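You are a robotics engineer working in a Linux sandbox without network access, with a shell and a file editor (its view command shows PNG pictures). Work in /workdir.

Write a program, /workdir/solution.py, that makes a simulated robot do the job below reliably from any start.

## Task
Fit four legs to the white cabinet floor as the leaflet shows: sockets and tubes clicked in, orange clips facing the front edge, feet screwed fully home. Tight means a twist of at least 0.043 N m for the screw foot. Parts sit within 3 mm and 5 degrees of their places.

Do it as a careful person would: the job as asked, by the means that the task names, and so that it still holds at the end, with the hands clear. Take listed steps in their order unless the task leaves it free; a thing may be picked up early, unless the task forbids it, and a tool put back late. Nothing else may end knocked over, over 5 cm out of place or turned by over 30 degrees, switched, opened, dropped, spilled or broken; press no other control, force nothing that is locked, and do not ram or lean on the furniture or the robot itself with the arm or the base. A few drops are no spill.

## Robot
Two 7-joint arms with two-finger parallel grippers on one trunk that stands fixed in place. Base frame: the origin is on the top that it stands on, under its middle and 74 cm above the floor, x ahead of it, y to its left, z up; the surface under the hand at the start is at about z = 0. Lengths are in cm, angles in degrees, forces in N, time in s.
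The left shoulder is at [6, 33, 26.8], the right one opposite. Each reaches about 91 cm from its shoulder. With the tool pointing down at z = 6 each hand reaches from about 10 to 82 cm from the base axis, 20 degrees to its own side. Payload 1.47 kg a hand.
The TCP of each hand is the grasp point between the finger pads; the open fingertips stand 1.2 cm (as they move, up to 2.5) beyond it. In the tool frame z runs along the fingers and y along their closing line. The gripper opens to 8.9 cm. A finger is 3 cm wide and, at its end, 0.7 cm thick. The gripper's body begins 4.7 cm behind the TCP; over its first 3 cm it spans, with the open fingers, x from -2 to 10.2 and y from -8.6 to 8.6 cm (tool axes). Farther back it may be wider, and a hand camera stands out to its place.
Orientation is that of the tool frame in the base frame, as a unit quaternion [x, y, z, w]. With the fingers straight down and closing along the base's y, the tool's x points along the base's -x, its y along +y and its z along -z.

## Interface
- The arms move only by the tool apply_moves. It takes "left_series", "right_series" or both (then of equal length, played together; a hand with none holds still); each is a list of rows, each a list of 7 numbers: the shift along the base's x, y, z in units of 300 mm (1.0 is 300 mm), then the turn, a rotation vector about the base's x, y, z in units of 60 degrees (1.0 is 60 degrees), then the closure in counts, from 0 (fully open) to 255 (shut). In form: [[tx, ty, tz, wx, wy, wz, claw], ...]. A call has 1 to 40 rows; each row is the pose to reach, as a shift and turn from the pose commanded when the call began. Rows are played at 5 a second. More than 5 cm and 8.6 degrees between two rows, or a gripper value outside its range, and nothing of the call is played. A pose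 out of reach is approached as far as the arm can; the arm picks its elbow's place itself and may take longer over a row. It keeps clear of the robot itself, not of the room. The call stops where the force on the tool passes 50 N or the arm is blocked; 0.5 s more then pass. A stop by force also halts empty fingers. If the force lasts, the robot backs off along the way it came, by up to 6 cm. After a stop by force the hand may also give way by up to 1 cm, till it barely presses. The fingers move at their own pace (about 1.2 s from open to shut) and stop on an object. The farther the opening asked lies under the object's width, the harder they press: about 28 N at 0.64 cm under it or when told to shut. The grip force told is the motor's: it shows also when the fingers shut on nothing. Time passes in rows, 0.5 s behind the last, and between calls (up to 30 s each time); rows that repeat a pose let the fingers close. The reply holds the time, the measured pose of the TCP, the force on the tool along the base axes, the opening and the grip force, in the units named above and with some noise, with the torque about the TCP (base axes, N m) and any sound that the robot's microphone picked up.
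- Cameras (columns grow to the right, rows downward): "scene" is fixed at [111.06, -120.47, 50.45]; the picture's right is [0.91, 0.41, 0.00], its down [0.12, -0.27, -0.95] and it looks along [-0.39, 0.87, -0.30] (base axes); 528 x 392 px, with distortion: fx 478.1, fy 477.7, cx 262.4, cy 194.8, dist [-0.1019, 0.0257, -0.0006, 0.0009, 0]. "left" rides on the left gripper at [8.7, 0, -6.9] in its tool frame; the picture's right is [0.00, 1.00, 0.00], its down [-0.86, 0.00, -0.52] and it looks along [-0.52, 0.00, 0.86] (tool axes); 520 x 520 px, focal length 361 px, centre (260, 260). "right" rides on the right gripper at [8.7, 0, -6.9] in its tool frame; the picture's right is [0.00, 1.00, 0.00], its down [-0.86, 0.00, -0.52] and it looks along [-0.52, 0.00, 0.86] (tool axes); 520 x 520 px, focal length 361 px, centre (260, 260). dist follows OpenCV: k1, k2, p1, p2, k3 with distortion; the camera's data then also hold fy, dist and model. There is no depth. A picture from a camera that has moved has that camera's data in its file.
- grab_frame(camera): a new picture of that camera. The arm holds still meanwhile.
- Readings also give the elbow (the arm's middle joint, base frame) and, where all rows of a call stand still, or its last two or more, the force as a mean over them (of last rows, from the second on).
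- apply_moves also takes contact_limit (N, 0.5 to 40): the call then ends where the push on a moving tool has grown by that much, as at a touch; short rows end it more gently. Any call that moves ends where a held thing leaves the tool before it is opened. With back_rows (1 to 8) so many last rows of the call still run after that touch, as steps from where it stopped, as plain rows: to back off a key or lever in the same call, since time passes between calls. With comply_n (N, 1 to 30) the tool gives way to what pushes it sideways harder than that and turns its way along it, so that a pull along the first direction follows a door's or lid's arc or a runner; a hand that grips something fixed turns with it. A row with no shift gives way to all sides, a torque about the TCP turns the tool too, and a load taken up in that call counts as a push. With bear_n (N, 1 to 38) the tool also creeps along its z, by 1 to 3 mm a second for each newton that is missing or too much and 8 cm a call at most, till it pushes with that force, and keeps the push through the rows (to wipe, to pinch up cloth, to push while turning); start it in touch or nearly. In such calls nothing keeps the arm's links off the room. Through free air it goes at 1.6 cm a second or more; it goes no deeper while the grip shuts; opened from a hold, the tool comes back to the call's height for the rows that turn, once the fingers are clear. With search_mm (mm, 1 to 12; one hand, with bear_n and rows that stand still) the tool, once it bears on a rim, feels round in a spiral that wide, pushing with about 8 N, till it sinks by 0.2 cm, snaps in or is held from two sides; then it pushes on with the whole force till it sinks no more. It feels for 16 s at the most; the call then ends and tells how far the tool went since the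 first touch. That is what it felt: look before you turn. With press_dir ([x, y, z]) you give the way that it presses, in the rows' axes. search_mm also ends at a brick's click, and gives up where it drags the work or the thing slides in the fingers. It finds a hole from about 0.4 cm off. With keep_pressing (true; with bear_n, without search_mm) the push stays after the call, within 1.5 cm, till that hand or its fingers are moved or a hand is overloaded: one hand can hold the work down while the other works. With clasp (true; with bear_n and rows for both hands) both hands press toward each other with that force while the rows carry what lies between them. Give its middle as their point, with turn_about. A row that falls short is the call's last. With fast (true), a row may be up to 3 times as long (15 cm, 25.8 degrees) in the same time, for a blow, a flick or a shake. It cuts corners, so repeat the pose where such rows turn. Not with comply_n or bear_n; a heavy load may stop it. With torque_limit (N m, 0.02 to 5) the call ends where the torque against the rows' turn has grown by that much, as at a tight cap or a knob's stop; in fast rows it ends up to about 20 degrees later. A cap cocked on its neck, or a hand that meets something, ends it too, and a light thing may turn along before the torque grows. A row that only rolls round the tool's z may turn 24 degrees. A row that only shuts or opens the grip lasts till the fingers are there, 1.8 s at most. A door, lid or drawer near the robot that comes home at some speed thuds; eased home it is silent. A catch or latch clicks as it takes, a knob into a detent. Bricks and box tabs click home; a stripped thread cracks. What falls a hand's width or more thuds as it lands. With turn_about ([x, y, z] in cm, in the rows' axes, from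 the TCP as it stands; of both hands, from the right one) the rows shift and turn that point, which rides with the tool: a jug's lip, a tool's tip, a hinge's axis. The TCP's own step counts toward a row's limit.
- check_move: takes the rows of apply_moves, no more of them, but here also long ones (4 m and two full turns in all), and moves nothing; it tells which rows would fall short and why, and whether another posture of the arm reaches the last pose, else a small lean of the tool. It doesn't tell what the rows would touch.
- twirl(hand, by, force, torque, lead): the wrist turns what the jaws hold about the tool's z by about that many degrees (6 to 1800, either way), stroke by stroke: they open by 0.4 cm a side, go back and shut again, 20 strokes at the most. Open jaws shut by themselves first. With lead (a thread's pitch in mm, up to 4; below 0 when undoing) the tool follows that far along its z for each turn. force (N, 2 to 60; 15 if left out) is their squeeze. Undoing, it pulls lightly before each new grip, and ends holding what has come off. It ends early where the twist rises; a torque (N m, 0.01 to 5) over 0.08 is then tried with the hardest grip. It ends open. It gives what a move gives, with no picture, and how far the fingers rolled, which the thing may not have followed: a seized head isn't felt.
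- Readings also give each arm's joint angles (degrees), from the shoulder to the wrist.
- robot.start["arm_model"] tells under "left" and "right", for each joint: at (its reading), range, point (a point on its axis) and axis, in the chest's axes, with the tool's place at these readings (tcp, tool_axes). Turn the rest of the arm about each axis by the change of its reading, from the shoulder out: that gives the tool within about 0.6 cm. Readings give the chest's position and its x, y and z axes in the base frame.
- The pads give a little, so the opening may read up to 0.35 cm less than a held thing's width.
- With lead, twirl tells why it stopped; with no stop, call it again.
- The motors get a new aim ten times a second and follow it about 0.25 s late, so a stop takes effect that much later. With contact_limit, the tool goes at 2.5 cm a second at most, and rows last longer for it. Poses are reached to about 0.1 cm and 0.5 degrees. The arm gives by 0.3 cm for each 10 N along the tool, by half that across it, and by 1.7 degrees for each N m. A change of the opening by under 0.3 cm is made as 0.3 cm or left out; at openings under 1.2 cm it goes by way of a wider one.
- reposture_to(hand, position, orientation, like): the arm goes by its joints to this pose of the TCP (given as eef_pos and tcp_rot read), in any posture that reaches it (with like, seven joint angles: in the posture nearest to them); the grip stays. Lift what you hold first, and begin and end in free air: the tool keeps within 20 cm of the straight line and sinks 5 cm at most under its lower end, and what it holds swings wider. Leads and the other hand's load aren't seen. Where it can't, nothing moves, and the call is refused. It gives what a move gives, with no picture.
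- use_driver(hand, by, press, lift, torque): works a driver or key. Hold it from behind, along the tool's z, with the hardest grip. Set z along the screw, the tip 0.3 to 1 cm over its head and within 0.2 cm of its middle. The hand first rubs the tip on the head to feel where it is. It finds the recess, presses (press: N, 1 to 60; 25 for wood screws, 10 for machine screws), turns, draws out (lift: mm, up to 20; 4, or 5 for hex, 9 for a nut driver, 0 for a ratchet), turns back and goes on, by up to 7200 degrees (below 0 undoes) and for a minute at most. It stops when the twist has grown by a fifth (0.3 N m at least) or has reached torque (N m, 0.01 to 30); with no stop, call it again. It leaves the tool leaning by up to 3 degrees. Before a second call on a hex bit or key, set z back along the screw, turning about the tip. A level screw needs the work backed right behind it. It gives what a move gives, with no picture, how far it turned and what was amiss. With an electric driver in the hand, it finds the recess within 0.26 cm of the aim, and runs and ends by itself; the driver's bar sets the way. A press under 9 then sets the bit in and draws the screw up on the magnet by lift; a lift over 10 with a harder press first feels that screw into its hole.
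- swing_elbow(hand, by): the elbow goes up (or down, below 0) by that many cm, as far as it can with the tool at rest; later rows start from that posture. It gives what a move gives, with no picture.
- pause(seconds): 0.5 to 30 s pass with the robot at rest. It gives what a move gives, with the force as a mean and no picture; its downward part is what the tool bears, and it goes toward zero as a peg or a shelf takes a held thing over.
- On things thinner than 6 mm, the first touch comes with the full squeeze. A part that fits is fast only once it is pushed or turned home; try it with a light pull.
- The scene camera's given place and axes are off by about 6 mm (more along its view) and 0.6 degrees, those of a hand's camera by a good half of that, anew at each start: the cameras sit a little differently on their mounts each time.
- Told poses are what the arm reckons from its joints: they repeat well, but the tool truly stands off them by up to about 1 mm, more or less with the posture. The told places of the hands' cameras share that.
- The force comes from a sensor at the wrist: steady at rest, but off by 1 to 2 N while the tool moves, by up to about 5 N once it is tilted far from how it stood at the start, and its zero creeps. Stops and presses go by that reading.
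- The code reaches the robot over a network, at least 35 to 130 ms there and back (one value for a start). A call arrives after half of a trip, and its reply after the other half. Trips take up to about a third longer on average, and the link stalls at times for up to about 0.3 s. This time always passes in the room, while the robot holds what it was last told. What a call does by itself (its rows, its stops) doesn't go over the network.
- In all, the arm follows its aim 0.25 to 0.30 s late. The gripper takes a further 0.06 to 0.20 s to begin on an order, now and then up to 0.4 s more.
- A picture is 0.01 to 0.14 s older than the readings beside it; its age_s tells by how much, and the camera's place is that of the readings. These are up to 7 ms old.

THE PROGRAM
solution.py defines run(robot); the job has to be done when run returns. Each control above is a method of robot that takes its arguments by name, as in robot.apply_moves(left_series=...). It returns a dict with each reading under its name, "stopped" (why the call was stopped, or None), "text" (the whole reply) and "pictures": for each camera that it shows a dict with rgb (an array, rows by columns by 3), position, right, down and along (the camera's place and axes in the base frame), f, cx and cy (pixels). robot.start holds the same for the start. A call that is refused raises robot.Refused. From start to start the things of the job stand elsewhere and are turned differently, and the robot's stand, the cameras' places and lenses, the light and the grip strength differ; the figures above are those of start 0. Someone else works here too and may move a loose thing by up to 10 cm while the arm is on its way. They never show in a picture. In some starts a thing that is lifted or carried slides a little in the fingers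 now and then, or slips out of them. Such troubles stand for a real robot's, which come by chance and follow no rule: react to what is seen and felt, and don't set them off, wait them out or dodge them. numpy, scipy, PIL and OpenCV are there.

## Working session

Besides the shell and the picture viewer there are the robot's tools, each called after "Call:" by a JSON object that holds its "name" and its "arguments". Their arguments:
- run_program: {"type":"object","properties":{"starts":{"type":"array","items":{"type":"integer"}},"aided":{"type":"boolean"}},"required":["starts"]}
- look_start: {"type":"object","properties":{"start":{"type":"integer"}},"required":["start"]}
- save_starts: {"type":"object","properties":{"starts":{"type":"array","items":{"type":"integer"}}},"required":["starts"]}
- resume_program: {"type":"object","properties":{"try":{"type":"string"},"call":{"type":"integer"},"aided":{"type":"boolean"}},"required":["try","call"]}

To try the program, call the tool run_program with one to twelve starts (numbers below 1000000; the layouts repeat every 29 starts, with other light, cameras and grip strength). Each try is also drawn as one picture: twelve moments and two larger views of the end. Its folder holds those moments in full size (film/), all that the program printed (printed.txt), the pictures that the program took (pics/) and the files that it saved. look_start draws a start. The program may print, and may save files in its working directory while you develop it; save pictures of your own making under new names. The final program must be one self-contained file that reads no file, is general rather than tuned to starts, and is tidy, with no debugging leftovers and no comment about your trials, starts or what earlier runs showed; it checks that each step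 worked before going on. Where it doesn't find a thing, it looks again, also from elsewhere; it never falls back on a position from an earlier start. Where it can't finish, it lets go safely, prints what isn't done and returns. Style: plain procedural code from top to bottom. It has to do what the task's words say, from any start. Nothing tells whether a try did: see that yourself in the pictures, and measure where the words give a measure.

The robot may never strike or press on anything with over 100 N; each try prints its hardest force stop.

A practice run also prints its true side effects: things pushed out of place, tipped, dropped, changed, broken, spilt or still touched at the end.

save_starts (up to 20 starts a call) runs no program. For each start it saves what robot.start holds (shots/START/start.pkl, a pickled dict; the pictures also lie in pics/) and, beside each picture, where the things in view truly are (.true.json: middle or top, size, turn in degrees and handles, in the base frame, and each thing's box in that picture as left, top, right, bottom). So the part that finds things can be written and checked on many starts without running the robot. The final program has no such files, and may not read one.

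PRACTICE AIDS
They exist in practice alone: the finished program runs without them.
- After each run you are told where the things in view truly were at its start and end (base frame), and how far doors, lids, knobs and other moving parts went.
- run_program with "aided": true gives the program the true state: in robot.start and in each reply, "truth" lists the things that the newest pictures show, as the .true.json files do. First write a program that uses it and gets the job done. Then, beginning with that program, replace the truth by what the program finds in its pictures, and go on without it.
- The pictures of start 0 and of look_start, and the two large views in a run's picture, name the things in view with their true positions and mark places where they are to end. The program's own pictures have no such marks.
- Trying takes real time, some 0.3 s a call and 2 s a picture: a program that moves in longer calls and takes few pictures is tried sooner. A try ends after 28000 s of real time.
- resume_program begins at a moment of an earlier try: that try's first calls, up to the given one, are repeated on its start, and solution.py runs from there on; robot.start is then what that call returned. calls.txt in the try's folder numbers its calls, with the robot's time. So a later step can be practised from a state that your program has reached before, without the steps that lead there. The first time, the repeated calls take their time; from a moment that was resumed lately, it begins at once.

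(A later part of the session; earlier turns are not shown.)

```bash
cd /workdir; sed -n 1,330p src/e_job.py
```

```text
# ---------------------------------------------------------------- keeping track of the work

def place_of(job, leg, kind):
    """The pose that a part has when it is fitted to this leg."""
    return frame((*carry(job.panel, HOLES[leg])[:2], HOME[kind]), bearing(job.panel[:, 0]))


def built(job, legs=range(4), kinds=SHAPE):
    """The convex pieces of what is fitted so far."""
    return [piece for leg in legs for kind in job.fitted[leg] if kind in kinds
            for piece in solid(kind, place_of(job, leg, kind))]


def in_hand(job, view):
    """The convex pieces of the part that is held, if there is one."""
    return solid(job.held.kind, view.tool @ job.held.pose) if job.held else []


def open_holes(job):
    return [leg for leg in range(4) if not job.fitted[leg]]


def overview(job, hand, x, y):
    """A picture from high above this point of the table."""
    if not job.held:
        job.width[hand] = FULL_OPENING
    travel(job, hand, tool_frame((x - 5, y, 36), 0, 20))
    return look(job, hand)


def locate_panel(job, hand):
    """Find the panel from above.  Gives the view that showed it."""
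    legs = [carry(np.linalg.inv(job.panel), piece) for piece in built(job)]
    for x, y in ((55, -8), (60, 2), (60, -18), (48, -8), (50, 12), (50, -28)):
        if abs(y - job.shoulder[hand][1]) < 55:
            view = overview(job, hand, x, y)
            panel = find_panel(view, in_hand(job, view), legs, open_holes(job))
            if panel is not None:
                job.panel, job.lost = panel, False
                return view
    raise Setback("the cabinet floor was not found")


def calibrate(job, hand):
    """Learn the camera's white and its true place on the hand from views of the panel."""
    views = [locate_panel(job, hand)]
    face = project(views[0], carry(job.panel, box(np.linspace(-12, 9, 8), np.linspace(-17, 17, 12), (0,))))
    job.white[hand] = job.white[hand] * np.percentile(sample(views[0].rgb, face[in_sight(views[0], face)]), 75, axis=0)
    corner = min(carry(job.panel, 0.7 * HOLES), key=lambda point: apart(point, job.shoulder[hand]))
    for height, roll in ((24, 0), (24, -110), (12, -110), (12, 0), (12, 110), (24, 110)):
        goal = tool_frame((*corner[:2], height), outward(job, hand, corner) + roll)
        move(job, hand, goal)
        views.append(look(job, hand))
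    mount, panel, score = solve_mount(views, job.mount[hand], job.panel)
    if score < 0.8:
        raise Setback(f"the {hand} camera's views of the cabinet floor do not agree")
    job.mount[hand], job.panel = mount, panel


def longest_reaches(job, panel, hands):
    return sorted((apart(hole, job.shoulder[hand]) for hole, hand in zip(carry(panel, HOLES), hands)), reverse=True)


def share_legs(job):
    """The hand for each leg: one front and one back leg each, with the longest reach as short as it can be."""
    shares = [front + back for front in itertools.permutations(HANDS) for back in itertools.permutations(HANDS)]
    return min(shares, key=lambda hands: longest_reaches(job, job.panel, hands))


def see_leg(job, view, leg):
    """Bring the panel's pose up to date from a close view of a leg.  Gives the leg's axis as (x, y)."""
    before, covers = job.panel, in_hand(job, view)
    rim = panel_edges(view, [*covers, *built(job)], open_holes(job))
    body = built(job, [leg], ("socket", "tube"))
    hiding = [*covers, *built(job, [leg], ("clip", "foot"))]

    def measure_leg(panel, reach):
        if not body:
            return edges(view, "hole", *outline(view, [carry(panel, drum(HOLE_RADIUS, 0, 0) + HOLES[leg])]), reach, covers)
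        return edges(view, "black", *outline(view, [carry(panel @ np.linalg.inv(before), piece) for piece in body]),
                     reach, hiding)

    def measure_all(panel, reach):
        return tuple(np.concatenate(pair) for pair in zip(rim(panel, reach), measure_leg(panel, reach)))

    panel, score = max((fit(measure_all, before, [2, 2, 0, 0, 0, 4], narrowing(reach)) for reach in (10, 40)),
                       key=lambda result: result[1])
    local, local_score = fit(measure_leg, panel, [0.2, 0.2, 0, 0, 0, 0], (4, 3, 3))
    if score < 0.6 or local_score < 0.5:
        job.lost = True
        raise Setback("the leg's place is not where it was")
    job.panel = panel
    return carry(local, HOLES[leg])[:2]


def view_from(job, hand, point, heading):
    """A picture from just above the legs over a point, with the camera as near to a heading as the wrist allows."""
    middle = outward(job, hand, point)
    heading = middle + np.clip(wrap(heading - middle), -TWIST, TWIST)
    travel(job, hand, drawn_in(job, hand, tool_frame((*point[:2], 17.5), heading)))
    return look(job, hand)


def view_leg(job, hand, leg):
    """Look at a leg from the front with the empty hand.  Gives the view and the leg's axis."""
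    view = view_from(job, hand, carry(job.panel, HOLES[leg]), heading_of(job.panel))
    return view, see_leg(job, view, leg)


def fit_seated(job, view, kind, leg, axis):
    """Fit a part that sits on a leg's axis, home or not yet.  Gives its pose and a score."""
    floor, covers, turns = PANEL_TOP, [], (0,)
    if kind == "clip":
        covers = [np.maximum(piece, [-np.inf, -np.inf, HOME[kind] + 0.7]) for piece in built(job, [leg], ("tube", "foot"))]
        turns = range(-60, 61, 20)
    elif kind != "socket":
        below = "socket" if kind == "tube" else "tube"
        floor = summit(below, place_of(job, leg, below))[2]
    measure, slack = part_edges(view, kind, floor, covers), [0.1, 0.1, 0.4, 0, 0, 20 * (kind == "clip")]
    return max((fit(measure, frame((*axis, height), heading_of(job.panel) + turn), slack, narrowing(10))
                for height in np.arange(HOME[kind], RESTING[kind] + 0.5, 0.6) for turn in turns),
               key=lambda result: result[1])


# ---------------------------------------------------------------- choosing a grasp

GRIP_HEIGHT = {"socket": 2.2, "tube": 2.3, "clip": 2.1, "foot": 2.4}        # TCP above an upright part's middle
GRIP_ALONG = {"socket": 2.8, "tube": 2.0, "foot": 1.75}                     # the same along a fallen part's axis
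GRIP_WIDTH = {"socket": 4.08, "tube": 3.2, "clip": 4.08, "foot": 5.08}
WIDE_GRIP = 5.6         # across a socket's flange, or along a clip
ENTRY = {"socket": 4.0, "tube": 9.3, "clip": 11.6, "foot": 13.3}    # height of its middle where it meets its place
RESTING = {"socket": 3.7, "tube": 6.7, "clip": 5.7, "foot": 11.0}   # the same once it has slid in
LOOKOUT = {"socket": 9.3, "tube": 14.7, "clip": 18.2, "foot": 16.1}  # the same for a clear view of the place
LAYOVER = {"socket": (30, 105), "tube": (90,), "foot": (67, 95)}    # tilts at which it may be laid down on the way

# The hand as balls in the tool's frame (x, y, z, radius): open fingers, camera, finger links, body and wrist.
HAND = np.array([[0, 4, 0, 1.0], [0, -4, 0, 1.0], [8.2, 0, -7, 2.8], [0, 5.5, -5, 2.2], [0, -5.5, -5, 2.2],
                 [0, 0, -9.5, 4.2], [0, 0, -14, 4.2], [0, 0, -19, 4.2], [0, 0, -25, 5.5]])
FINGERTIPS = box((-1.5, 1.5), (0,), (2.5,))


def clearance(job, tools):
    """For each of an array of tool poses, how far the hand stays from the work top, the leaflet and the posts."""
    x, y, z = (tools[:, :3, :3] @ HAND[:, :3].T + tools[:, :3, 3:]).transpose(1, 0, 2)
    floor = np.where(HAND[:, 2] < 0, z - BOARD_TOP, np.inf)
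    leaflet = np.maximum(0.86 * (x + 0.6 * z - 35.5), np.minimum(np.abs(y) - 27, z - 10))
    posts = [np.hypot(np.maximum(np.hypot(x - top[0], y - top[1]) - radius, 0), np.maximum(z - top[2], 0))
             for top, radius in job.posts]
    return (np.min([floor, leaflet, *posts], axis=0) - HAND[:, 3]).min(axis=1)


def room(job, hand, tools):
    """For each of an array of tool poses, the least margin to what stands about and to the arm's limits.

    The arm is to be neither stretched nor folded, its wrist neither straight nor rolled to its end.
    """
    arm, fingers = wrist(job, hand, tools), tools[:, :3, 2]
    stretch, out = np.linalg.norm(arm, axis=1), unit(arm * [1, 1, 0])
    cosine = (FOREARM ** 2 + stretch ** 2 - UPPER_ARM ** 2) / (2 * FOREARM * stretch)
    pitch = np.arcsin(arm[:, 2] / stretch) - np.arccos(np.clip(cosine, -1, 1)) - np.radians(12.7)
    bend = (np.sin(pitch) * np.sum(out * fingers, axis=1) - np.cos(pitch) * fingers[:, 2]
            + 0.6 * np.abs(np.cross(out, fingers)[:, 2]))
    roll = np.abs(wrap(bearing(tools[:, :3, 1].T) + 90 - bearing(out.T)))
    return np.min([clearance(job, tools), (STRETCH - stretch) / 2, (stretch - 28) / 2, 8 * bend - 2,
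                   (160 - roll) / 10, 2 - 2 * fingers[:, 2] - roll / 200], axis=0)


def clear_of(tool, floor):
    """A tool pose, raised if need be so that the fingertips stay off the floor."""
    return lifted(tool, max(0.0, floor + 0.3 - carry(tool, FINGERTIPS)[:, 2].min()))


def slanting_grasps(job, hand, kind, part, targets):
    """Ways to take a fallen part across its axis and bring it to one of the target poses, roomiest first."""
    turns = range(0, 360, 30) if lean(part) > 170 else (0,)
    floor = max(0.0, underside(kind, part))
    ways = []
    for turn, side, tilt in itertools.product(turns, (0, 180), range(-25, 71, 5)):
        heading = heading_of(part) + turn
        pose = frame(part[:3, 3], heading, lean(part))
        grasp = clear_of(tool_frame(carry(pose, [0, 0, GRIP_ALONG[kind]]), heading + side, tilt), floor)
        margins = room(job, hand, np.concatenate([[grasp], targets @ np.linalg.inv(pose) @ grasp]))
        ways.append(SimpleNamespace(grasp=grasp, part=pose, target=targets[np.argmax(margins[1:])],
                                    width=WIDE_GRIP if lean(part) > 170 else GRIP_WIDTH[kind],
                                    room=min(margins[0], margins[1:].max())))
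    return sorted(ways, key=lambda way: -way.room)


def way_for_fallen(job, hand, kind, part, leg):
    """How to take a fallen part: straight to its place, else to a layover on the panel that allows that."""
    places = np.array([frame((*place_of(job, leg, kind)[:2, 3], RESTING[kind]), turn) for turn in range(0, 360, 15)])
    for way in slanting_grasps(job, hand, kind, part, places)[:8] if hand == job.hand_for[leg] else ():
        if way.room > 1 and reachable(job, hand, way.grasp):
            way.target = None
            return way
    layovers = np.array([rested(kind, frame(job.panel[:3, 3] + [x, y, 0], heading, tilt)) for x, y, heading, tilt
                         in itertools.product((-3, 3), (-4, 4), range(0, 360, 30), LAYOVER[kind])])
    onward = np.array([slanting_grasps(job, job.hand_for[leg], kind, pose, places)[0].room for pose in layovers])
    for targets in (layovers[onward >= min(1.8, onward.max() - 0.3)], layovers):
        for way in slanting_grasps(job, hand, kind, part, targets)[:8]:
            if way.room > -0.5 and reachable(job, hand, way.grasp):
                return way
    raise Setback(f"the fallen {kind} lies where it cannot be taken")


def rested(kind, pose):
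    """A part's pose, raised or lowered onto the panel."""
    return lifted(pose, PANEL_TOP - underside(kind, pose))


def way_for(job, hand, kind, part, leg):
    """How to take a part: the tool's pose, the part's pose, its width there, and the layover if it needs one.

    An upright one is taken from above, a clip across its ring; one that is astray, as its neighbours allow.
    """
    if lean(part) > 10:
        return way_for_fallen(job, hand, kind, part, leg)
    if kind == "clip":
        part = frame(part[:3, 3], heading_of(part))
        holds = sorted((tool_frame((0, 0, GRIP_HEIGHT[kind]), turn) for turn in (0, 180)), key=lambda hold: max(
            abs(twist(job, hand, pose @ hold)) for pose in (part, place_of(job, leg, kind))))
        holds += [tool_frame((0.72, 0, GRIP_HEIGHT[kind]), turn) for turn in (90, -90)]
    else:
        part = frame(part[:3, 3], outward(job, hand, part[:, 3]))
        holds = [tool_frame((0, 0, GRIP_HEIGHT[kind]), turn) for turn in (0, 30, -30, 60, -60, 90, -90, 120, -120)]
    hold = holds[0]
    if job.astray is not None:
        hold = max(holds, key=lambda hold: min(0.5, room(job, hand, (part @ hold)[None])[0]))
    return SimpleNamespace(grasp=part @ hold, part=part, target=None, width=WIDE_GRIP if hold[0, 3] else GRIP_WIDTH[kind])


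# ---------------------------------------------------------------- taking a part

def loose_parts(job, hand, view, kind, fallen=False):
    """The poses of the parts in view that are not fitted yet and are in the hand's reach, clearest first."""
    legs = [place_of(job, leg, kind) for leg in range(4) if job.fitted[leg]]
    return [pose for pose, _ in find_parts(view, kind, built(job), fallen)
            if apart(pose[:, 3], job.shoulder[hand]) < REACH and all(apart(pose[:, 3], leg[:, 3]) > 3 for leg in legs)]


def nearest(poses, point):
    return min(poses, key=lambda pose: apart(pose[:, 3], point))


def note_posts(job, view, part):
    """Note the tops of the legs and of the upright parts near a fallen one, for a slanting hand to keep off."""
    poses = [(kind, pose) for kind in SHAPE for pose, _ in find_parts(view, kind, built(job))
             if apart(pose[:, 3], part[:, 3]) > 3]
    poses += [(kind, place_of(job, leg, kind)) for leg in range(4) for kind in SHAPE if kind in job.fitted[leg]]
    job.posts = [(summit(kind, pose), GRIP_WIDTH[kind] / 2) for kind, pose in poses]


def search(job, hand, kind):
    """Look for a loose part, first where one has gone astray, then over the hand's side.  Gives its pose, or None."""
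    beside = job.shoulder[hand][1] - 8
    spots = [(55, beside), (55, beside - 25 * SIDE[hand]), (45, beside), (64, beside)]
    if job.astray is not None and apart(job.astray, job.shoulder[hand]) < REACH:
        spots.insert(0, job.astray[:2])
    for spot in spots:
        view = overview(job, hand, *spot)
        parts = loose_parts(job, hand, view, kind) if job.astray is None else []
        parts = parts or loose_parts(job, hand, view, kind, fallen=True)
        if parts:
            part = parts[0] if job.astray is None else nearest(parts, job.astray)
            on_panel = np.all(np.abs(carry(np.linalg.inv(job.panel), part[:3, 3])[:2]) < PANEL_HALF + 2)
            if on_panel or lean(part) > 10 or job.astray is not None:
                job.astray = part[:3, 3]
                note_posts(job, view, part)
            return part
    return None


def close_in(job, hand, kind, part, leg):
    """Come down over an upright part in steps, looking again at each.  Gives its pose."""
    heights = [8.0, 3.4]
    for _ in range(8):
        travel(job, hand, lifted(way_for(job, hand, kind, part, leg).grasp, heights[0]))
        seen = loose_parts(job, hand, look(job, hand), kind)
        if not seen:
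            job.astray = part[:3, 3]
            raise Setback(f"the {kind} is no longer where it was")
        before, part = part, nearest(seen, part[:, 3])
        heights = [8.0, 3.4] if apart(before[:, 3], part[:, 3]) > 1.5 else heights[1:]
        if not heights:
            break
    return part


def examine(job, hand, kind, part):
    """Look closely at a stray part, and at both ends of a lying tube.  Gives its pose."""
    view = view_from(job, hand, part[:3, 3], outward(job, hand, part[:, 3]))
    seen = [pose for pose in loose_parts(job, hand, view, kind, fallen=True) if apart(pose[:, 3], part[:, 3]) < 3]
    part, score = fit_loose(view, kind, seen[0] if seen else part, built(job))
    if score < 0.3:
        job.astray = None
        raise Setback(f"the {kind} is no longer where it was")
    if kind == "tube" and lean(part) > 10:
        return min((part, part @ np.diag([1.0, -1, -1, 1])), key=lambda tube: end_brightness(
            view_from(job, hand, carry(tube, [0, 0, 8]), heading_of(tube)), tube))
    return part


def take(job, hand, kind, part, leg):
    """Grip a part and lift it.  Gives the layover if it needs one."""
    job.width[hand] = GRIP_WIDTH[kind] + CLEARANCE
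    part = close_in(job, hand, kind, part, leg) if job.astray is None else examine(job, hand, kind, part)
    way = way_for(job, hand, kind, part, leg)
    job.astray, job.width[hand] = part[:3, 3], way.width + CLEARANCE
    travel(job, hand, lifted(way.grasp, np.clip(tool_pose(job, hand)[2, 3] - way.grasp[2, 3], 3.4, 10)))
    if not move(job, hand, way.grasp, guard=7):
        if tool_pose(job, hand)[2, 3] > way.grasp[2, 3] + 1.2:
            raise Setback(f"a finger met something beside the {kind}")
        move(job, hand, lifted(tool_pose(job, hand), 0.5))
    width = grip(job, hand, 0)
    if not GRIP_WIDTH[kind] - 0.4 < width < way.width + 0.3:
        raise Setback(f"the fingers did not close on the {kind}")
    job.held = SimpleNamespace(kind=kind, width=width, pose=np.linalg.inv(tool_pose(job, hand)) @ way.part)
    job.astray = None
    rise(job, hand)
    return way.target


def put_down(job, hand, target=None):
    """Set the held part down at a target pose, or else as it hangs from the upright hand on the panel's middle."""
    if target is None:
        spot = job.panel[:3, 3] - [3, 0, 0]
        target = rested(job.held.kind, tool_frame(spot, outward(job, hand, spot)) @ job.held.pose)
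    goal = clear_of(target @ np.linalg.inv(job.held.pose), PANEL_TOP)
```

```bash
cd /workdir; sed -n 330,800p src/e_job.py
```

```text
    goal = clear_of(target @ np.linalg.inv(job.held.pose), PANEL_TOP)
    travel(job, hand, lifted(goal, 2.5))
    move(job, hand, goal, guard=5)
    let_go(job, hand)
    job.astray = target[:3, 3]
    park(job, hand)


def fetch(job, hand, kind, leg):
    """Get a part into the hand; one that lies awkwardly or near the other hand comes by way of the panel."""
    for _ in range(4):
        for taker in sorted(HANDS, key=lambda other: other != hand):
            part = search(job, taker, kind)
            if part is not None:
                break
        else:
            raise Setback(f"no loose {kind} was found")
        if taker == hand and lean(part) > 10:       # a slanting hand may not see the leg later
            with contextlib.suppress(Setback):
                view_leg(job, hand, leg)
        layover = take(job, taker, kind, part, leg)
        if taker == hand and layover is None:
            return
        put_down(job, taker, layover)
    raise Setback(f"the {kind} does not come to lie so that it can be fitted")


# ---------------------------------------------------------------- fitting a part

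CLIP_LEAD = 1.0         # tightening the foot can only turn a clip clockwise, so it is set this far the other way


def slant(job):
    """The angle between the fingers and the held part's axis."""
    return 180 - lean(job.held.pose)


def aim(job, hand, axis, height, roll):
    """The tool pose that holds the part upright over an axis, with its middle at a height.

    A clip faces the front; with any other part the wrist stands this roll from its middle.
    """
    heading = bearing(job.panel[:, 0]) + CLIP_LEAD
    goal = frame((*axis, height), heading) @ np.linalg.inv(job.held.pose)
    if job.held.kind != "clip":
        heading += outward(job, hand, axis) + roll - tool_heading(goal)
    return frame((*axis, height), heading) @ np.linalg.inv(job.held.pose)


def rolls_for(job, hand, axis):
    """The wrist's rolls at which to try the held part over an axis, one after the other."""
    if slant(job) < 6 or job.held.kind == "clip":
        return [0, 70, -70]
    rolls = np.arange(-150, 151, 15)
    tools = np.array([aim(job, hand, axis, RESTING[job.held.kind], roll) for roll in rolls])
    margins = room(job, hand, tools)
    return [rolls[i] for i in np.argsort(-margins)[:8] if margins[i] > 0 and reachable(job, hand, tools[i])][:3]


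def insert(job, hand, leg):
    """Line the held part up with its place by sight, let it slide in and seat it.  Gives whether it did."""
    kind = job.held.kind
    for attempt in range(5):
        rolls = rolls_for(job, hand, place_of(job, leg, kind)[:2, 3])
        if not rolls:
            break
        roll = rolls[attempt % len(rolls)]
        lookout = aim(job, hand, place_of(job, leg, kind)[:2, 3], LOOKOUT[kind], roll)
        back = 2.5 + 4 * max(0.0, lookout[2, 0])
        travel(job, hand, shifted(lookout, frame((0, 0, 0), tool_heading(lookout))[:3, 0] * -back))
        view = look(job, hand)
        if abs(opening(job, hand) - job.held.width) > 0.5:
            lose_part(job, hand)
        pose, score = fit_held(view, kind, job.held.pose, built(job) if COLOUR[kind] == "black" else ())
        if score < (0.6 if attempt < 2 else 0.4):
            continue
        turned, job.held.pose = turn_between(job.held.pose, pose), pose
        if turned > 8 and attempt < 3:      # the hand's approach has to be chosen anew
            continue
        axis = see_leg(job, view, leg) if slant(job) < 35 else place_of(job, leg, kind)[:2, 3]
        above = aim(job, hand, axis, ENTRY[kind] + 0.4, roll)
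        if move(job, hand, lifted(above, 1.6), guard=7) and move(job, hand, above, guard=7):
            settle(job, hand, above)
            if slide_in(job, hand) and seat(job, hand, leg):
                return True
        move(job, hand, lifted(tool_pose(job, hand), max(0.0, above[2, 3] + 2 - tool_pose(job, hand)[2, 3])))
    return False


def slide_in(job, hand):
    """Lower the part with a light push.  Gives whether it went in."""
    kind, height = job.held.kind, np.inf
    wait(job)
    force = max(1.0, 5 + job.reading[hand + "_wrist_force"][2]) if slant(job) > 15 else 5
    for _ in range(5):
        bear(job, hand, force, 30 if kind == "clip" else 14)
        before, height = height, (tool_pose(job, hand) @ job.held.pose)[2, 3]
        if height < RESTING[kind] + 0.2 or height > before - 0.1:
            break
    return height < RESTING[kind] + 0.5


def straddle(job, hand, kind, part):
    """Bring the open fingers straight down around a part that sits on a leg.  Gives its pose in the tool's frame."""
    hold = tool_frame((0, 0, GRIP_HEIGHT[kind]), 0)
    grasp = frame(part[:3, 3], heading_of(part) if kind == "clip" else outward(job, hand, part[:, 3])) @ hold
    job.width[hand] = GRIP_WIDTH[kind] + CLEARANCE
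    travel(job, hand, lifted(grasp, 6))
    if not move(job, hand, grasp, guard=7):
        raise Setback(f"a finger met something beside the {kind}")
    return np.linalg.inv(hold)


def retake(job, hand, kind, leg):
    """If a part is seen to sit loose in its place, grip it there from straight above.  Gives whether it does."""
    place = place_of(job, leg, kind)
    view = view_from(job, hand, place[:3, 3], heading_of(place))
    part, score = fit_seated(job, view, kind, leg, place[:2, 3])
    if score < 0.5:
        return False
    pose = straddle(job, hand, kind, part)
    width = grip(job, hand, 0)
    if abs(width - GRIP_WIDTH[kind]) > 0.3:
        raise Setback(f"the fingers did not close on the {kind}")
    job.held, job.astray = SimpleNamespace(kind=kind, width=width, pose=pose), None
    return True


def seat(job, hand, leg):
    """Hold the part that has slid in from straight above, and click it home if it is of that sort."""
    kind = job.held.kind
    if slant(job) > 15:
        let_go(job, hand)
        job.astray = place_of(job, leg, kind)[:3, 3]
        park(job, hand)
        if not retake(job, hand, kind, leg):
            raise Setback(f"the {kind} did not stay in its place")
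    if kind not in ("socket", "tube"):
        return True
    clicked = any("snap" in bear(job, hand, force)["text"] for force in (12, 18, 22, 25, 28))
    bear(job, hand, 2)
    return clicked


def fit_part(job, hand, kind, leg):
    """Fetch a part, unless one has fallen into its place, and fit it to a leg.  The opened fingers stay around it."""
    if job.held and (job.working != hand or slant(job) > 6):
        put_down(job, job.working)
    if job.astray is None or not (retake(job, hand, kind, leg) and seat(job, hand, leg)):
        if not job.held:
            fetch(job, hand, kind, leg)
        if not insert(job, hand, leg):
            job.lost = True
            raise Setback(f"the {kind} would not go in")
    job.fitted[leg].append(kind)
    let_go(job, hand)


def draw_panel_near(job):
    """If a leg's place is too far off, fit one socket and draw the panel along its diagonal by that socket."""
    def reach_after(pull):
        return longest_reaches(job, shifted(job.panel, pull[1]), job.hand_for)[0]

    ways = HOLES @ job.panel[:3, :3].T / np.linalg.norm(HOLES[0])
    pulls = [(leg, length * ways[leg]) for length in np.arange(0, 4.1, 0.5) for leg in range(4)]
    leg, shift = min(pulls, key=lambda pull: max(reach_after(pull), EASY_REACH))
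    if not shift.any():
        return
    hand = job.hand_for[leg]
    persist(job, hand, fit_part, "socket", leg)
    grip(job, hand, 0)
    move(job, hand, shifted(tool_pose(job, hand), shift), guard=15)
    let_go(job, hand)
    job.lost = True


# ---------------------------------------------------------------- clips and feet

FREE_TURN = 950.0       # a foot runs free for about this far
TIGHT = 0.043           # N m; at about three times this the whole leg turns in the panel


def clip_turn(job, view, leg, axis):
    """By how much a fitted clip is turned from the front."""
    pose, score = fit_seated(job, view, "clip", leg, axis)
    if score < 0.5 or abs(pose[2, 3] - HOME["clip"]) > 0.5:
        raise Setback("the clip is not seen resting on its socket")
    return wrap(heading_of(pose) - heading_of(job.panel))


def face_clip(job, hand, leg, aim_at, tolerance):
    """Turn a fitted clip to the front, if need be, by closing the fingers on the ends of its plate."""
    for _ in range(6):
        view, axis = view_leg(job, hand, leg)
        error = clip_turn(job, view, leg, axis)
        if abs(error - aim_at) < tolerance:
            return
        heading = bearing(job.panel[:, 0]) + error + np.clip(aim_at - error, -15, 15)
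        point = carry(frame((*axis, HOME["clip"] + 2.4), heading), [3.8, 0, 0])
        grasp = min((tool_frame(point, heading + turn) for turn in (0, 180)),
                    key=lambda pose: abs(twist(job, hand, pose)))
        job.width[hand] = 7.0
        travel(job, hand, lifted(grasp, 8))
        if move(job, hand, grasp, guard=7):
            settle(job, hand, grasp)
            grip(job, hand, 4.05)
            grip(job, hand, 7.0)
        move(job, hand, lifted(grasp, 9))
    raise Setback("a clip does not face the front")


def see_foot(job, hand, leg):
    """The pose of the foot that stands in a leg's tube."""
    view, axis = view_leg(job, hand, leg)
    pose, score = fit_seated(job, view, "foot", leg, axis)
    if score < 0.4:
        raise Setback("the foot is not seen on its tube")
    return pose


def tighten(job, hand, idle):
    """Go on in small steps from where the foot began to bind, up to its stop.  Gives whether it is tight."""
    loads = []
    for _ in range(20):
        loads.append(roll(job, hand, -1.9, 2)[hand + "_moment"][2] - idle)
        load = np.mean(loads[-3:])
        if load > TIGHT + 0.028 or (len(loads) > 4 and load < 0.01):
            break
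    return load > TIGHT + 0.012


def turn_foot(job, hand, free_turn):
    """Turn the foot between the open fingers clockwise, stroke by stroke.  Gives whether it came tight."""
    for _ in range(9):
        roll(job, hand, TWIST - present_twist(job, hand), 23)
        if abs(grip(job, hand, 0) - GRIP_WIDTH["foot"]) > 0.3:
            raise Setback("the fingers did not close on the foot")
        tight = False
        if free_turn > 0:
            stopped = roll(job, hand, -2 * TWIST, 20, bear_n=3, torque_limit=0.05)["stopped"]
            free_turn = 0 if stopped else free_turn - 2 * TWIST
        else:
            idle = torque(job, hand)
            tight = roll(job, hand, -155, 4, bear_n=3, torque_limit=0.03)["stopped"] and tighten(job, hand, idle)
        let_go(job, hand)
        if tight:
            return True
    return False


def screw_home(job, hand, leg):
    """Screw a foot in till it is tight and is seen to be down on its tube."""
    free_turn = FREE_TURN
    if tool_pose(job, hand)[2, 3] > RESTING["foot"] + GRIP_HEIGHT["foot"] + 2.5:
        straddle(job, hand, "foot", see_foot(job, hand, leg))
        free_turn = 0
    if not turn_foot(job, hand, free_turn):
        raise Setback("a foot does not come tight")
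    if see_foot(job, hand, leg)[2, 3] > HOME["foot"] + 0.35:
        raise Setback("a foot is tight before it is home")
    job.fitted[leg].append("tight")


# ---------------------------------------------------------------- the job

def persist(job, hand, step, *details):
    """Do a step.  After a setback get clear, find the panel again if need be, and try anew."""
    for attempt in range(6):
        try:
            if attempt:
                get_clear(job)
            if job.lost:
                locate_panel(job, hand)
            return step(job, hand, *details)
        except Setback as setback:
            print(f"Setback: {setback}.")
    raise Setback("a step failed six times over")


def get_clear(job):
    if not job.held:
        let_go(job, job.working)
    park(job, job.working)


def assemble(job):
    for hand in HANDS:
        park(job, hand)
    for hand in HANDS:
        persist(job, hand, calibrate)
    job.hand_for = share_legs(job)
    draw_panel_near(job)
    for kind in SHAPE:
        legs = [leg for leg in (FRONT_LEGS if kind == "clip" else range(4)) if kind not in job.fitted[leg]]
        for leg in sorted(legs, key=lambda leg: job.hand_for[leg] != job.working):
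            persist(job, job.hand_for[leg], fit_part, kind, leg)
            if kind == "clip":
                persist(job, job.hand_for[leg], face_clip, leg, CLIP_LEAD, 2.0)
            if kind == "foot":
                persist(job, job.hand_for[leg], screw_home, leg)
    for leg in sorted(FRONT_LEGS, key=lambda leg: job.hand_for[leg] != job.working):
        persist(job, job.hand_for[leg], face_clip, leg, 0.0, 2.5)
        job.fitted[leg].append("facing")


def report(job):
    """Print what isn't done."""
    wanted = {"socket": "socket clicked in", "tube": "tube clicked in", "clip": "clip fitted",
              "foot": "foot set in", "tight": "foot screwed home", "facing": "clip seen to face the front"}
    for leg, done in enumerate(job.fitted):
        front = leg in FRONT_LEGS
        missing = [text for step, text in wanted.items()
                   if step not in done and (front or step not in ("clip", "facing"))]
        state = "not done: " + ", ".join(missing) if missing else "done"
        print(f"Leg {leg + 1} ({'front' if front else 'back'}): {state}.")


def withdraw(job):
    get_clear(job)
    if job.held:
        put_down(job, job.working)


def run(robot):
    chest = np.array(robot.start["chest position"])
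    job = SimpleNamespace(
        robot=robot, reading=dict(robot.start), working=HANDS[0], width=dict.fromkeys(HANDS, FULL_OPENING),
        shoulder={hand: chest + robot.start["arm_model"][hand]["point"][0] for hand in HANDS},
        mount={}, white={hand: np.full(3, 225.0) for hand in HANDS},
        panel=np.eye(4), lost=False, held=None, astray=None, posts=[], hand_for=None, fitted=[[] for _ in HOLES])
    for stage in (assemble, withdraw):
        try:
            stage(job)
        except Setback as setback:
            print(f"Stopped: {setback}.")
    report(job)
```

```bash
cd /workdir; cat src/c_parts.py; cat src/b_vision.py
```

```text
# ---------------------------------------------------------------- finding parts

# Points of each part on which the middle of its patch in a picture may fall.
ANCHORS = {"socket": [(0, 0, -0.6), (0, 0, 1.2)], "tube": [(0, 0, -1.2), (0, 0, 1.2), (0, 0, 3.4)],
           "clip": [(0, 0, 0), (2.4, 0, 0)], "foot": [(0, 0, 2.0)]}
SURE = {"socket": 0.6, "tube": 0.5, "clip": 0.4, "foot": 0.55}      # score from which a fit is believed


def pixels_per_cm(view, point):
    return view.focal / max((point[:3] - view.camera[:3, 3]) @ view.camera[:3, 2], 5.0)


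def narrowing(reach):
    """Search widths in pixels for the rounds of a fit."""
    return [max(3, int(reach * share)) for share in (1, 1, 0.7, 0.45, 0.3, 0.15, 0, 0)]


def blobs(view, colour):
    """Pixels at which a patch of the colour, about as large as a part, has its middle."""
    scale = pixels_per_cm(view, cast(view, view.centre * [1, 0.7], BOARD_TOP))
    paint = view.colours[colour].copy()
    if colour == "orange":
        paint = cv2.dilate(paint, np.ones((int(0.6 * scale),) * 2))
    if colour == "grey":
        paint *= 1 - 0.5 * ramp(view.rgb.mean(axis=2), 0.8, 0.95)
    for finger in view.fingers:
        cv2.fillConvexPoly(paint, hull(view, finger)[1].astype(np.int32), 0.0)
    paint = cv2.resize(paint, None, fx=0.25, fy=0.25, interpolation=cv2.INTER_AREA)
    peak = cv2.GaussianBlur(paint, (0, 0), 0.35 * scale) - cv2.GaussianBlur(paint, (0, 0), 0.8 * scale)
    rows, columns = np.nonzero((peak == cv2.dilate(peak, np.ones((5, 5)))) & (peak > 0.09))
    return [np.array([4 * columns[i] + 1.5, 4 * rows[i] + 1.5]) for i in np.argsort(-peak[rows, columns])]


def filled(view, kind, pose, floor):
    """How much of the part's body shows its colour."""
    points = np.vstack([0.85 * piece + 0.15 * piece.mean(axis=0) for piece in solid(kind, pose)])
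    if kind == "clip":
        points = carry(pose, np.vstack([drum(1.85, 0.5, 0.5), box((2.4, 3.3), (-0.3, 0.3), (0.4,))]))
    return coverage(view, COLOUR[kind], points[points[:, 2] > (floor or 0) - 0.3])


def fit_loose(view, kind, guess, covers=(), rounds=8):
    """Fit a loose part that rests about as the guess does.  Gives its pose and a score from 0 to 1."""
    upright, lying = lean(guess) < 10, 10 < lean(guess) < 170
    floor = BOARD_TOP if upright and kind != "clip" else None
    slack = [3, 3, 0.5, 0.3, 5 if lying else 0.3, 40 if lying or kind == "clip" else 0]
    reaches = narrowing(1.4 * pixels_per_cm(view, guess[:, 3]))
    pose, score = fit(part_edges(view, kind, floor, covers), guess, slack, reaches if rounds == 8 else reaches[1:6:2],
                      frame((0, 0, 0), heading_of(guess))[:3, :3])
    base = pose[2, 3] - STORED[kind] + BOARD_TOP if floor else underside(kind, pose)
    return pose, score * filled(view, kind, pose, floor) * (-0.8 < base < BOARD_TOP + 3.8)


def guesses(view, kind, pixel, tilt):
    """Poses at this tilt in which a part on the table, the panel or a board would cover the pixel."""
    turns = range(0, 360, 45) if kind == "clip" or 0 < tilt < 180 else (0,)
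    rest = -underside(kind, frame((0, 0, 0), 0, tilt))
    heights = {rest, rest + 2.0} if tilt or kind == "clip" else {STORED[kind], rest + PANEL_TOP}
    for heading, anchor, height in itertools.product(turns, ANCHORS[kind], heights):
        guess = frame((0, 0, height), heading, tilt)
        anchor = carry(guess, anchor)
        guess[:2, 3] = (cast(view, pixel, anchor[2]) - anchor)[:2]
        yield guess


def find_parts(view, kind, covers=(), fallen=False):
    """The loose parts of a kind that the view shows upright, or also fallen, as (pose, score), best first."""
    found = []
    for pixel in blobs(view, COLOUR[kind])[:14]:
        if not 25 < cast(view, pixel, BOARD_TOP)[0] < 85 or not in_sight(view, pixel[None], covers)[0]:
            continue
        for tilt in (0, *FALLEN[kind]) if fallen else (0,):
            rough = sorted((fit_loose(view, kind, guess, covers, 3) for guess in guesses(view, kind, pixel, tilt)),
                           key=lambda result: -result[1])
            found += [fit_loose(view, kind, pose, covers) for pose, score in rough[:3] if score > 0.15]
    distinct = []
    for pose, score in sorted(found, key=lambda result: -result[1]):
        if score > SURE[kind] and all(apart(pose[:, 3], other[:, 3]) > 3.5 for other, _ in distinct):
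            distinct.append((pose, score))
    return distinct


def end_brightness(view, tube):
    """How bright the upper end of a tube shows: its bore is darker than its closed foot."""
    tube = fit_loose(view, "tube", tube)[0]
    face = np.vstack([drum(radius, 4.25, 4.25) for radius in (0.3, 0.7, 1.1)])
    return np.percentile(sample(view.rgb.mean(axis=2), project(view, carry(tube, face))), 25)


def fit_held(view, kind, expected, covers):
    """Where a held part sits, as its pose in the tool's frame, and a score.  It may have slid or turned."""
    measure = part_edges(view, kind, None, covers)
    axes = view.tool[:3, :3]
    spin = 10 if kind == "clip" else 0
    best, best_score = view.tool @ expected, 0.0
    for tilt, tilt_slack in ((0, 0), (0, 4), (15, 6), (-15, 6), (35, 6), (-35, 6)):
        for along, down in itertools.product((0, 1, -1), (0, 1)):
            guess = nudge(view.tool @ expected, np.array([along, 0, down, 0, tilt, 0]), axes)
            pose, score = fit(measure, guess, [0.5, 0.1, 0.5, 0, tilt_slack, spin], narrowing(16), axes)
            if score > best_score + 0.04:
                best, best_score = pose, score
        if tilt_slack and best_score > 0.75:
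            break
    return np.linalg.inv(view.tool) @ best, best_score


# ---------------------------------------------------------------- pictures

GAMMA = 2.2


def make_view(picture, tool, opening, mount, white):
    """A picture with its corrected camera pose, colour maps and the fingers that hide a part of it."""
    linear = cv2.GaussianBlur((np.asarray(picture["rgb"], np.float32) / np.float32(white)) ** GAMMA, (0, 0), 0.7)
    rgb = linear ** (1 / GAMMA)
    red, green, blue = rgb.transpose(2, 0, 1)
    light = rgb.mean(axis=2)
    warmth, redness = (red - blue) / np.sqrt(red + 0.1), (red - green) / np.sqrt(red + 0.1)
    neutral = ramp(warmth, 0.28, 0.19) * ramp(warmth, -0.22, -0.12)
    colours = {
        "black": ramp(red - blue, 0.18, 0.06) * ramp(blue - red, 0.16, 0.09) * ramp(light, 0.6, 0.42),
        "grey": neutral * ramp(light, 0.06, 0.13) * ramp((red - blue) / (red + 0.05), 0.39, 0.245),
        "white": neutral * ramp(light, 0.3, 0.45),
        "hole": ramp(light, 0.65, 0.4),
        "blue": ramp(warmth, -0.2, -0.4),
        "orange": np.maximum(ramp(redness, 0.22, 0.3), ramp((red - green) / (red + 0.02), 0.5, 0.6)),
    }
    tip = 1.3 + 1.3 * np.sqrt(max(0.0, 1 - (opening / 8.9) ** 2))
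    finger = np.vstack([box((-1.6, 1.6), (opening / 2, opening / 2 + 1.0), (tip,)),
                        box((-1.6, 1.6), (opening / 2, 7.0), (-4.7,))])
    return SimpleNamespace(
        rgb=rgb, linear=linear, colours=colours, camera=tool @ mount, tool=tool, focal=picture["f"],
        centre=np.array([picture["cx"], picture["cy"]]),
        fingers=[carry(tool, finger * [1, side, 1]) for side in (1, -1)])


def project(view, points):
    local = (np.asarray(points, float) - view.camera[:3, 3]) @ view.camera[:3, :3]
    return view.centre + view.focal * local[..., :2] / np.maximum(local[..., 2:], 0.5)


def cast(view, pixel, height):
    """The point at this height that shows at this pixel."""
    ray = view.camera[:3, :3] @ np.append((np.asarray(pixel) - view.centre) / view.focal, 1)
    return view.camera[:3, 3] + ray * (height - view.camera[2, 3]) / min(ray[2], -0.05)


def sample(image, pixels):
    pixels = np.atleast_2d(pixels).astype(np.float32)
    grid = pixels if pixels.ndim == 3 else pixels[None]
    values = cv2.remap(image, grid, None, cv2.INTER_LINEAR, borderMode=cv2.BORDER_REPLICATE)
    return values if pixels.ndim == 3 else values[0]


def hull(view, piece):
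    """Corners of a convex piece's outline: in space, in the picture, and the sides' outward normals."""
    pixels = project(view, piece)
    order = cv2.convexHull(pixels.astype(np.float32), returnPoints=False)[:, 0]
    sides = pixels[np.roll(order, -1)] - pixels[order]
    normals = sides[:, ::-1] * [1, -1] / (np.linalg.norm(sides, axis=1, keepdims=True) + 1e-9)
    return piece[order], pixels[order], normals


def in_sight(view, pixels, covers=()):
    """Which pixels lie in the picture, clear of the fingers and of the covering pieces."""
    clear = np.all((pixels > 4) & (pixels < np.array(view.rgb.shape[1::-1]) - 5), axis=1)
    for piece in [*view.fingers, *covers]:
        clear &= outside(hull(view, piece), pixels) > 3
    return clear


def outside(shape, pixels):
    _, corners, normals = shape
    return (pixels @ normals.T - np.sum(corners * normals, axis=1)).max(axis=1)


def outline(view, pieces):
    """Points along the joint outline of convex pieces, with their outward normals in the picture."""
    shapes = [hull(view, piece) for piece in pieces]
    points, normals = [], []
    for shape in shapes:
        corners, pixels, sides = shape
        lengths = np.linalg.norm(np.roll(pixels, -1, axis=0) - pixels, axis=1)
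        ends = np.cumsum(lengths)
        along = np.linspace(0, ends[-1], int(np.clip(ends[-1] / 3, 16, 400)), endpoint=False)
        side = np.minimum(np.searchsorted(ends, along, "right"), len(ends) - 1)
        rest = ((ends[side] - along) / (lengths[side] + 1e-9))[:, None]
        spots = corners[side] * rest + np.roll(corners, -1, axis=0)[side] * (1 - rest)
        free = np.ones(len(spots), bool)
        for other in shapes:
            if other is not shape:
                free &= outside(other, project(view, spots)) > 0.5
        points.append(spots[free])
        normals.append(sides[side][free])
    return np.vstack(points), np.vstack(normals)


def edges(view, colour, points, normals, reach, covers=()):
    """Look across an outline for the edge of a colour, up to reach pixels to either side.

    Gives for the points in sight: the point, the pixels it moves across the outline for each cm
    along the base axes, the pixels to the edge that was found, and how distinct that is (0 to 1).
    """
    seen = in_sight(view, project(view, points), covers)
    points, normals = points[seen], normals[seen]
    if not len(points):
        return points, points, np.zeros(0), np.zeros(0)
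    pixels = project(view, points)
    steps = np.arange(-reach - 3, reach + 4)
    lines = pixels[:, None] + steps[None, :, None] * normals[:, None]
    rgb, linear, paint = (sample(image, lines) for image in (view.rgb, view.linear, view.colours[colour]))
    jump = np.linalg.norm(linear[:, 2:] - linear[:, :-2], axis=2)
    ridge = jump[:, 2:-2] >= np.maximum(jump[:, 1:-3], jump[:, 3:-1])
    contrast = np.linalg.norm(rgb[:, 4:-2] - rgb[:, 2:-4], axis=2)
    proof = ridge * np.sqrt(contrast) * np.maximum(paint[:, :-6], paint[:, 1:-5]) * (1 - 0.6 * paint[:, 6:])
    best = np.argmax(proof * np.exp(-0.7 * (steps[3:-3] / reach) ** 2), axis=1)
    rows = np.arange(len(best))
    before, peak, after = (jump[rows, best + k] for k in (1, 2, 3))
    offset = steps[3:-3][best] + np.clip(0.5 * (after - before) / (2 * peak - before - after + 1e-6), -0.5, 0.5)
    slope = np.column_stack([np.sum((project(view, points + 0.01 * axis) - pixels) * normals, axis=1) / 0.01
                             for axis in np.eye(3)])
    return points, slope, offset, ramp(proof[rows, best], 0.08, 0.3)


def leverage(points, slope, origin, axes):
    """Pixels that outline points move for a shift along, and a turn about, the axes through origin."""
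    return np.hstack([slope @ axes, np.radians(np.cross(points - origin, slope) @ axes)])


def trust(offset, distinct, reach):
    return distinct / (1 + (offset / max(0.6, reach / 4)) ** 2)


def fit(measure, guess, slack, reaches, axes=np.eye(3)):
    """Move a pose till its outline lies on the edges that measure(pose, reach) finds.

    slack tells how far the guess may be off along and about the axes.  Gives the pose and the
    share of its outline in sight that lies on an edge.
    """
    stiffness = np.diag(1 / np.maximum(slack, 1e-4) ** 2)
    change = np.zeros(6)
    pose = guess
    for reach in reaches:
        points, slope, offset, distinct = measure(pose, reach)
        if len(points) < 12:
            return guess, 0.0
        gain = leverage(points, slope, pose[:3, 3], axes)
        weighted = gain.T * trust(offset, distinct, reach) / max(1.0, reach / 3) ** 2
        change += np.linalg.solve(weighted @ gain + stiffness, weighted @ offset - stiffness @ change)
        pose = nudge(guess, change, axes)
    _, _, offset, distinct = measure(pose, 3)
    return pose, float(np.sum(distinct * ramp(np.abs(offset), 2.0, 1.0)) / max(len(offset), 30))


def part_edges(view, kind, floor=None, covers=()):
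    """A measure for fit(): the outline of a part, as far as it stands above the floor."""
    def measure(pose, reach):
        pieces = solid(kind, pose)
        if floor is not None:
            pieces = [np.maximum(piece, [-np.inf, -np.inf, floor]) for piece in pieces]
        return edges(view, COLOUR[kind], *outline(view, pieces), reach, covers)
    return measure


def panel_edges(view, covers=(), holes=range(4)):
    """A measure for fit(): the panel's open holes and those top edges that show no side face."""
    def measure(panel, reach):
        points, normals = [], []
        camera = carry(np.linalg.inv(panel), view.camera[:3, 3])
        for axis, sign in itertools.product((0, 1), (1, -1)):
            if sign * camera[axis] < PANEL_HALF[axis] - 0.5:
                line = np.zeros((60, 3))
                line[:, axis] = sign * PANEL_HALF[axis]
                line[:, 1 - axis] = np.linspace(-0.97, 0.97, 60) * PANEL_HALF[1 - axis]
                line = carry(panel, line)
                way = project(view, line + 0.01 * panel[:3, 1 - axis]) - project(view, line)
                normal = way[:, ::-1] * [1, -1] / (np.linalg.norm(way, axis=1, keepdims=True) + 1e-9)
                outward = project(view, line + 0.01 * sign * panel[:3, axis]) - project(view, line)
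                points.append(line)
                normals.append(normal * np.sign(np.sum(normal * outward, axis=1, keepdims=True)))
        found = [edges(view, "white", np.vstack(points), np.vstack(normals), reach, covers)]
        for leg in holes:
            rim = carry(panel, drum(HOLE_RADIUS, 0, 0)[:40] + HOLES[leg])
            found.append(edges(view, "hole", *outline(view, [rim]), reach, covers))
        return tuple(np.concatenate(column) for column in zip(*found))
    return measure


# ---------------------------------------------------------------- finding the panel

def find_panel(view, covers=(), legs=(), holes=range(4)):
    """The pose of the panel's top face, from its blue label and its edges, or None.

    legs are the convex pieces that stand on it, in its own frame; holes are those still open.
    """
    blue = cv2.morphologyEx((view.colours["blue"] > 0.5).astype(np.uint8), cv2.MORPH_CLOSE, np.ones((7, 7)))
    face = box(np.linspace(-12, 9, 8), np.linspace(-17.5, 17.5, 12), (0,))
    best, best_score = None, 0.65
    for border in cv2.findContours(blue, cv2.RETR_EXTERNAL, cv2.CHAIN_APPROX_SIMPLE)[0]:
        corners = np.float32([cast(view, pixel, PANEL_TOP)[:2] for pixel in border[:, 0]])
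        middle, size, angle = cv2.minAreaRect(corners)
        if not (6 < max(size) < 13 and 1.5 < min(size) < 4.5):
            continue
        for turn, side in itertools.product((0, 180), (0, 1, -1)):
            guess = frame((*middle, PANEL_TOP), angle + turn + 90 * (size[0] > size[1]))
            guess[:3, 3] = carry(guess, [0, side * (LABEL_LENGTH - max(size)) / 2, 0] - LABEL)
            hiding = [*covers, *(carry(guess, piece) for piece in legs)]
            if coverage(view, "white", carry(guess, face), hiding) > 0.8:
                panel, score = fit(panel_edges(view, hiding, holes), guess, [2, 2, 1, 1, 1, 5], (16, 12, 8, 5, 3, 3))
                if score > best_score:
                    best, best_score = frame((*panel[:2, 3], PANEL_TOP), bearing(panel[:, 0])), score
    return best


def coverage(view, colour, points, covers=()):
    """How much of these points has the colour, if half of them are in sight."""
    pixels = project(view, points)
    seen = in_sight(view, pixels, covers)
    return float(sample(view.colours[colour], pixels[seen]).mean()) if 2 * seen.sum() > len(seen) else 0.0


def solve_mount(views, mount, panel):
    """Correct a camera's mount and the panel's pose till all views of the panel agree."""
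    free = np.array([0.6] * 3 + [0.7] * 3 + [3, 3, 1e-4, 1e-4, 1e-4, 3])
    change = np.zeros(12)
    for reach in (24, 16, 10, 6, 4, 3, 3):
        normal, pull, scores = np.diag(free ** -2), -change / free ** 2, []
        for view in views:
            view.camera = view.tool @ nudge(mount, change[:6], mount[:3, :3])
            pose = nudge(panel, change[6:])
            points, slope, offset, distinct = panel_edges(view)(pose, reach)
            gain = np.hstack([-leverage(points, slope, view.camera[:3, 3], view.camera[:3, :3]),
                              leverage(points, slope, pose[:3, 3], np.eye(3))])
            weighted = gain.T * trust(offset, distinct, reach)
            normal += weighted @ gain
            pull += weighted @ offset
            scores.extend(distinct * ramp(np.abs(offset), 2.5, 1.5))
        change += np.linalg.solve(normal, pull)
    return nudge(mount, change[:6], mount[:3, :3]), nudge(panel, change[6:]), float(np.mean(scores))
```

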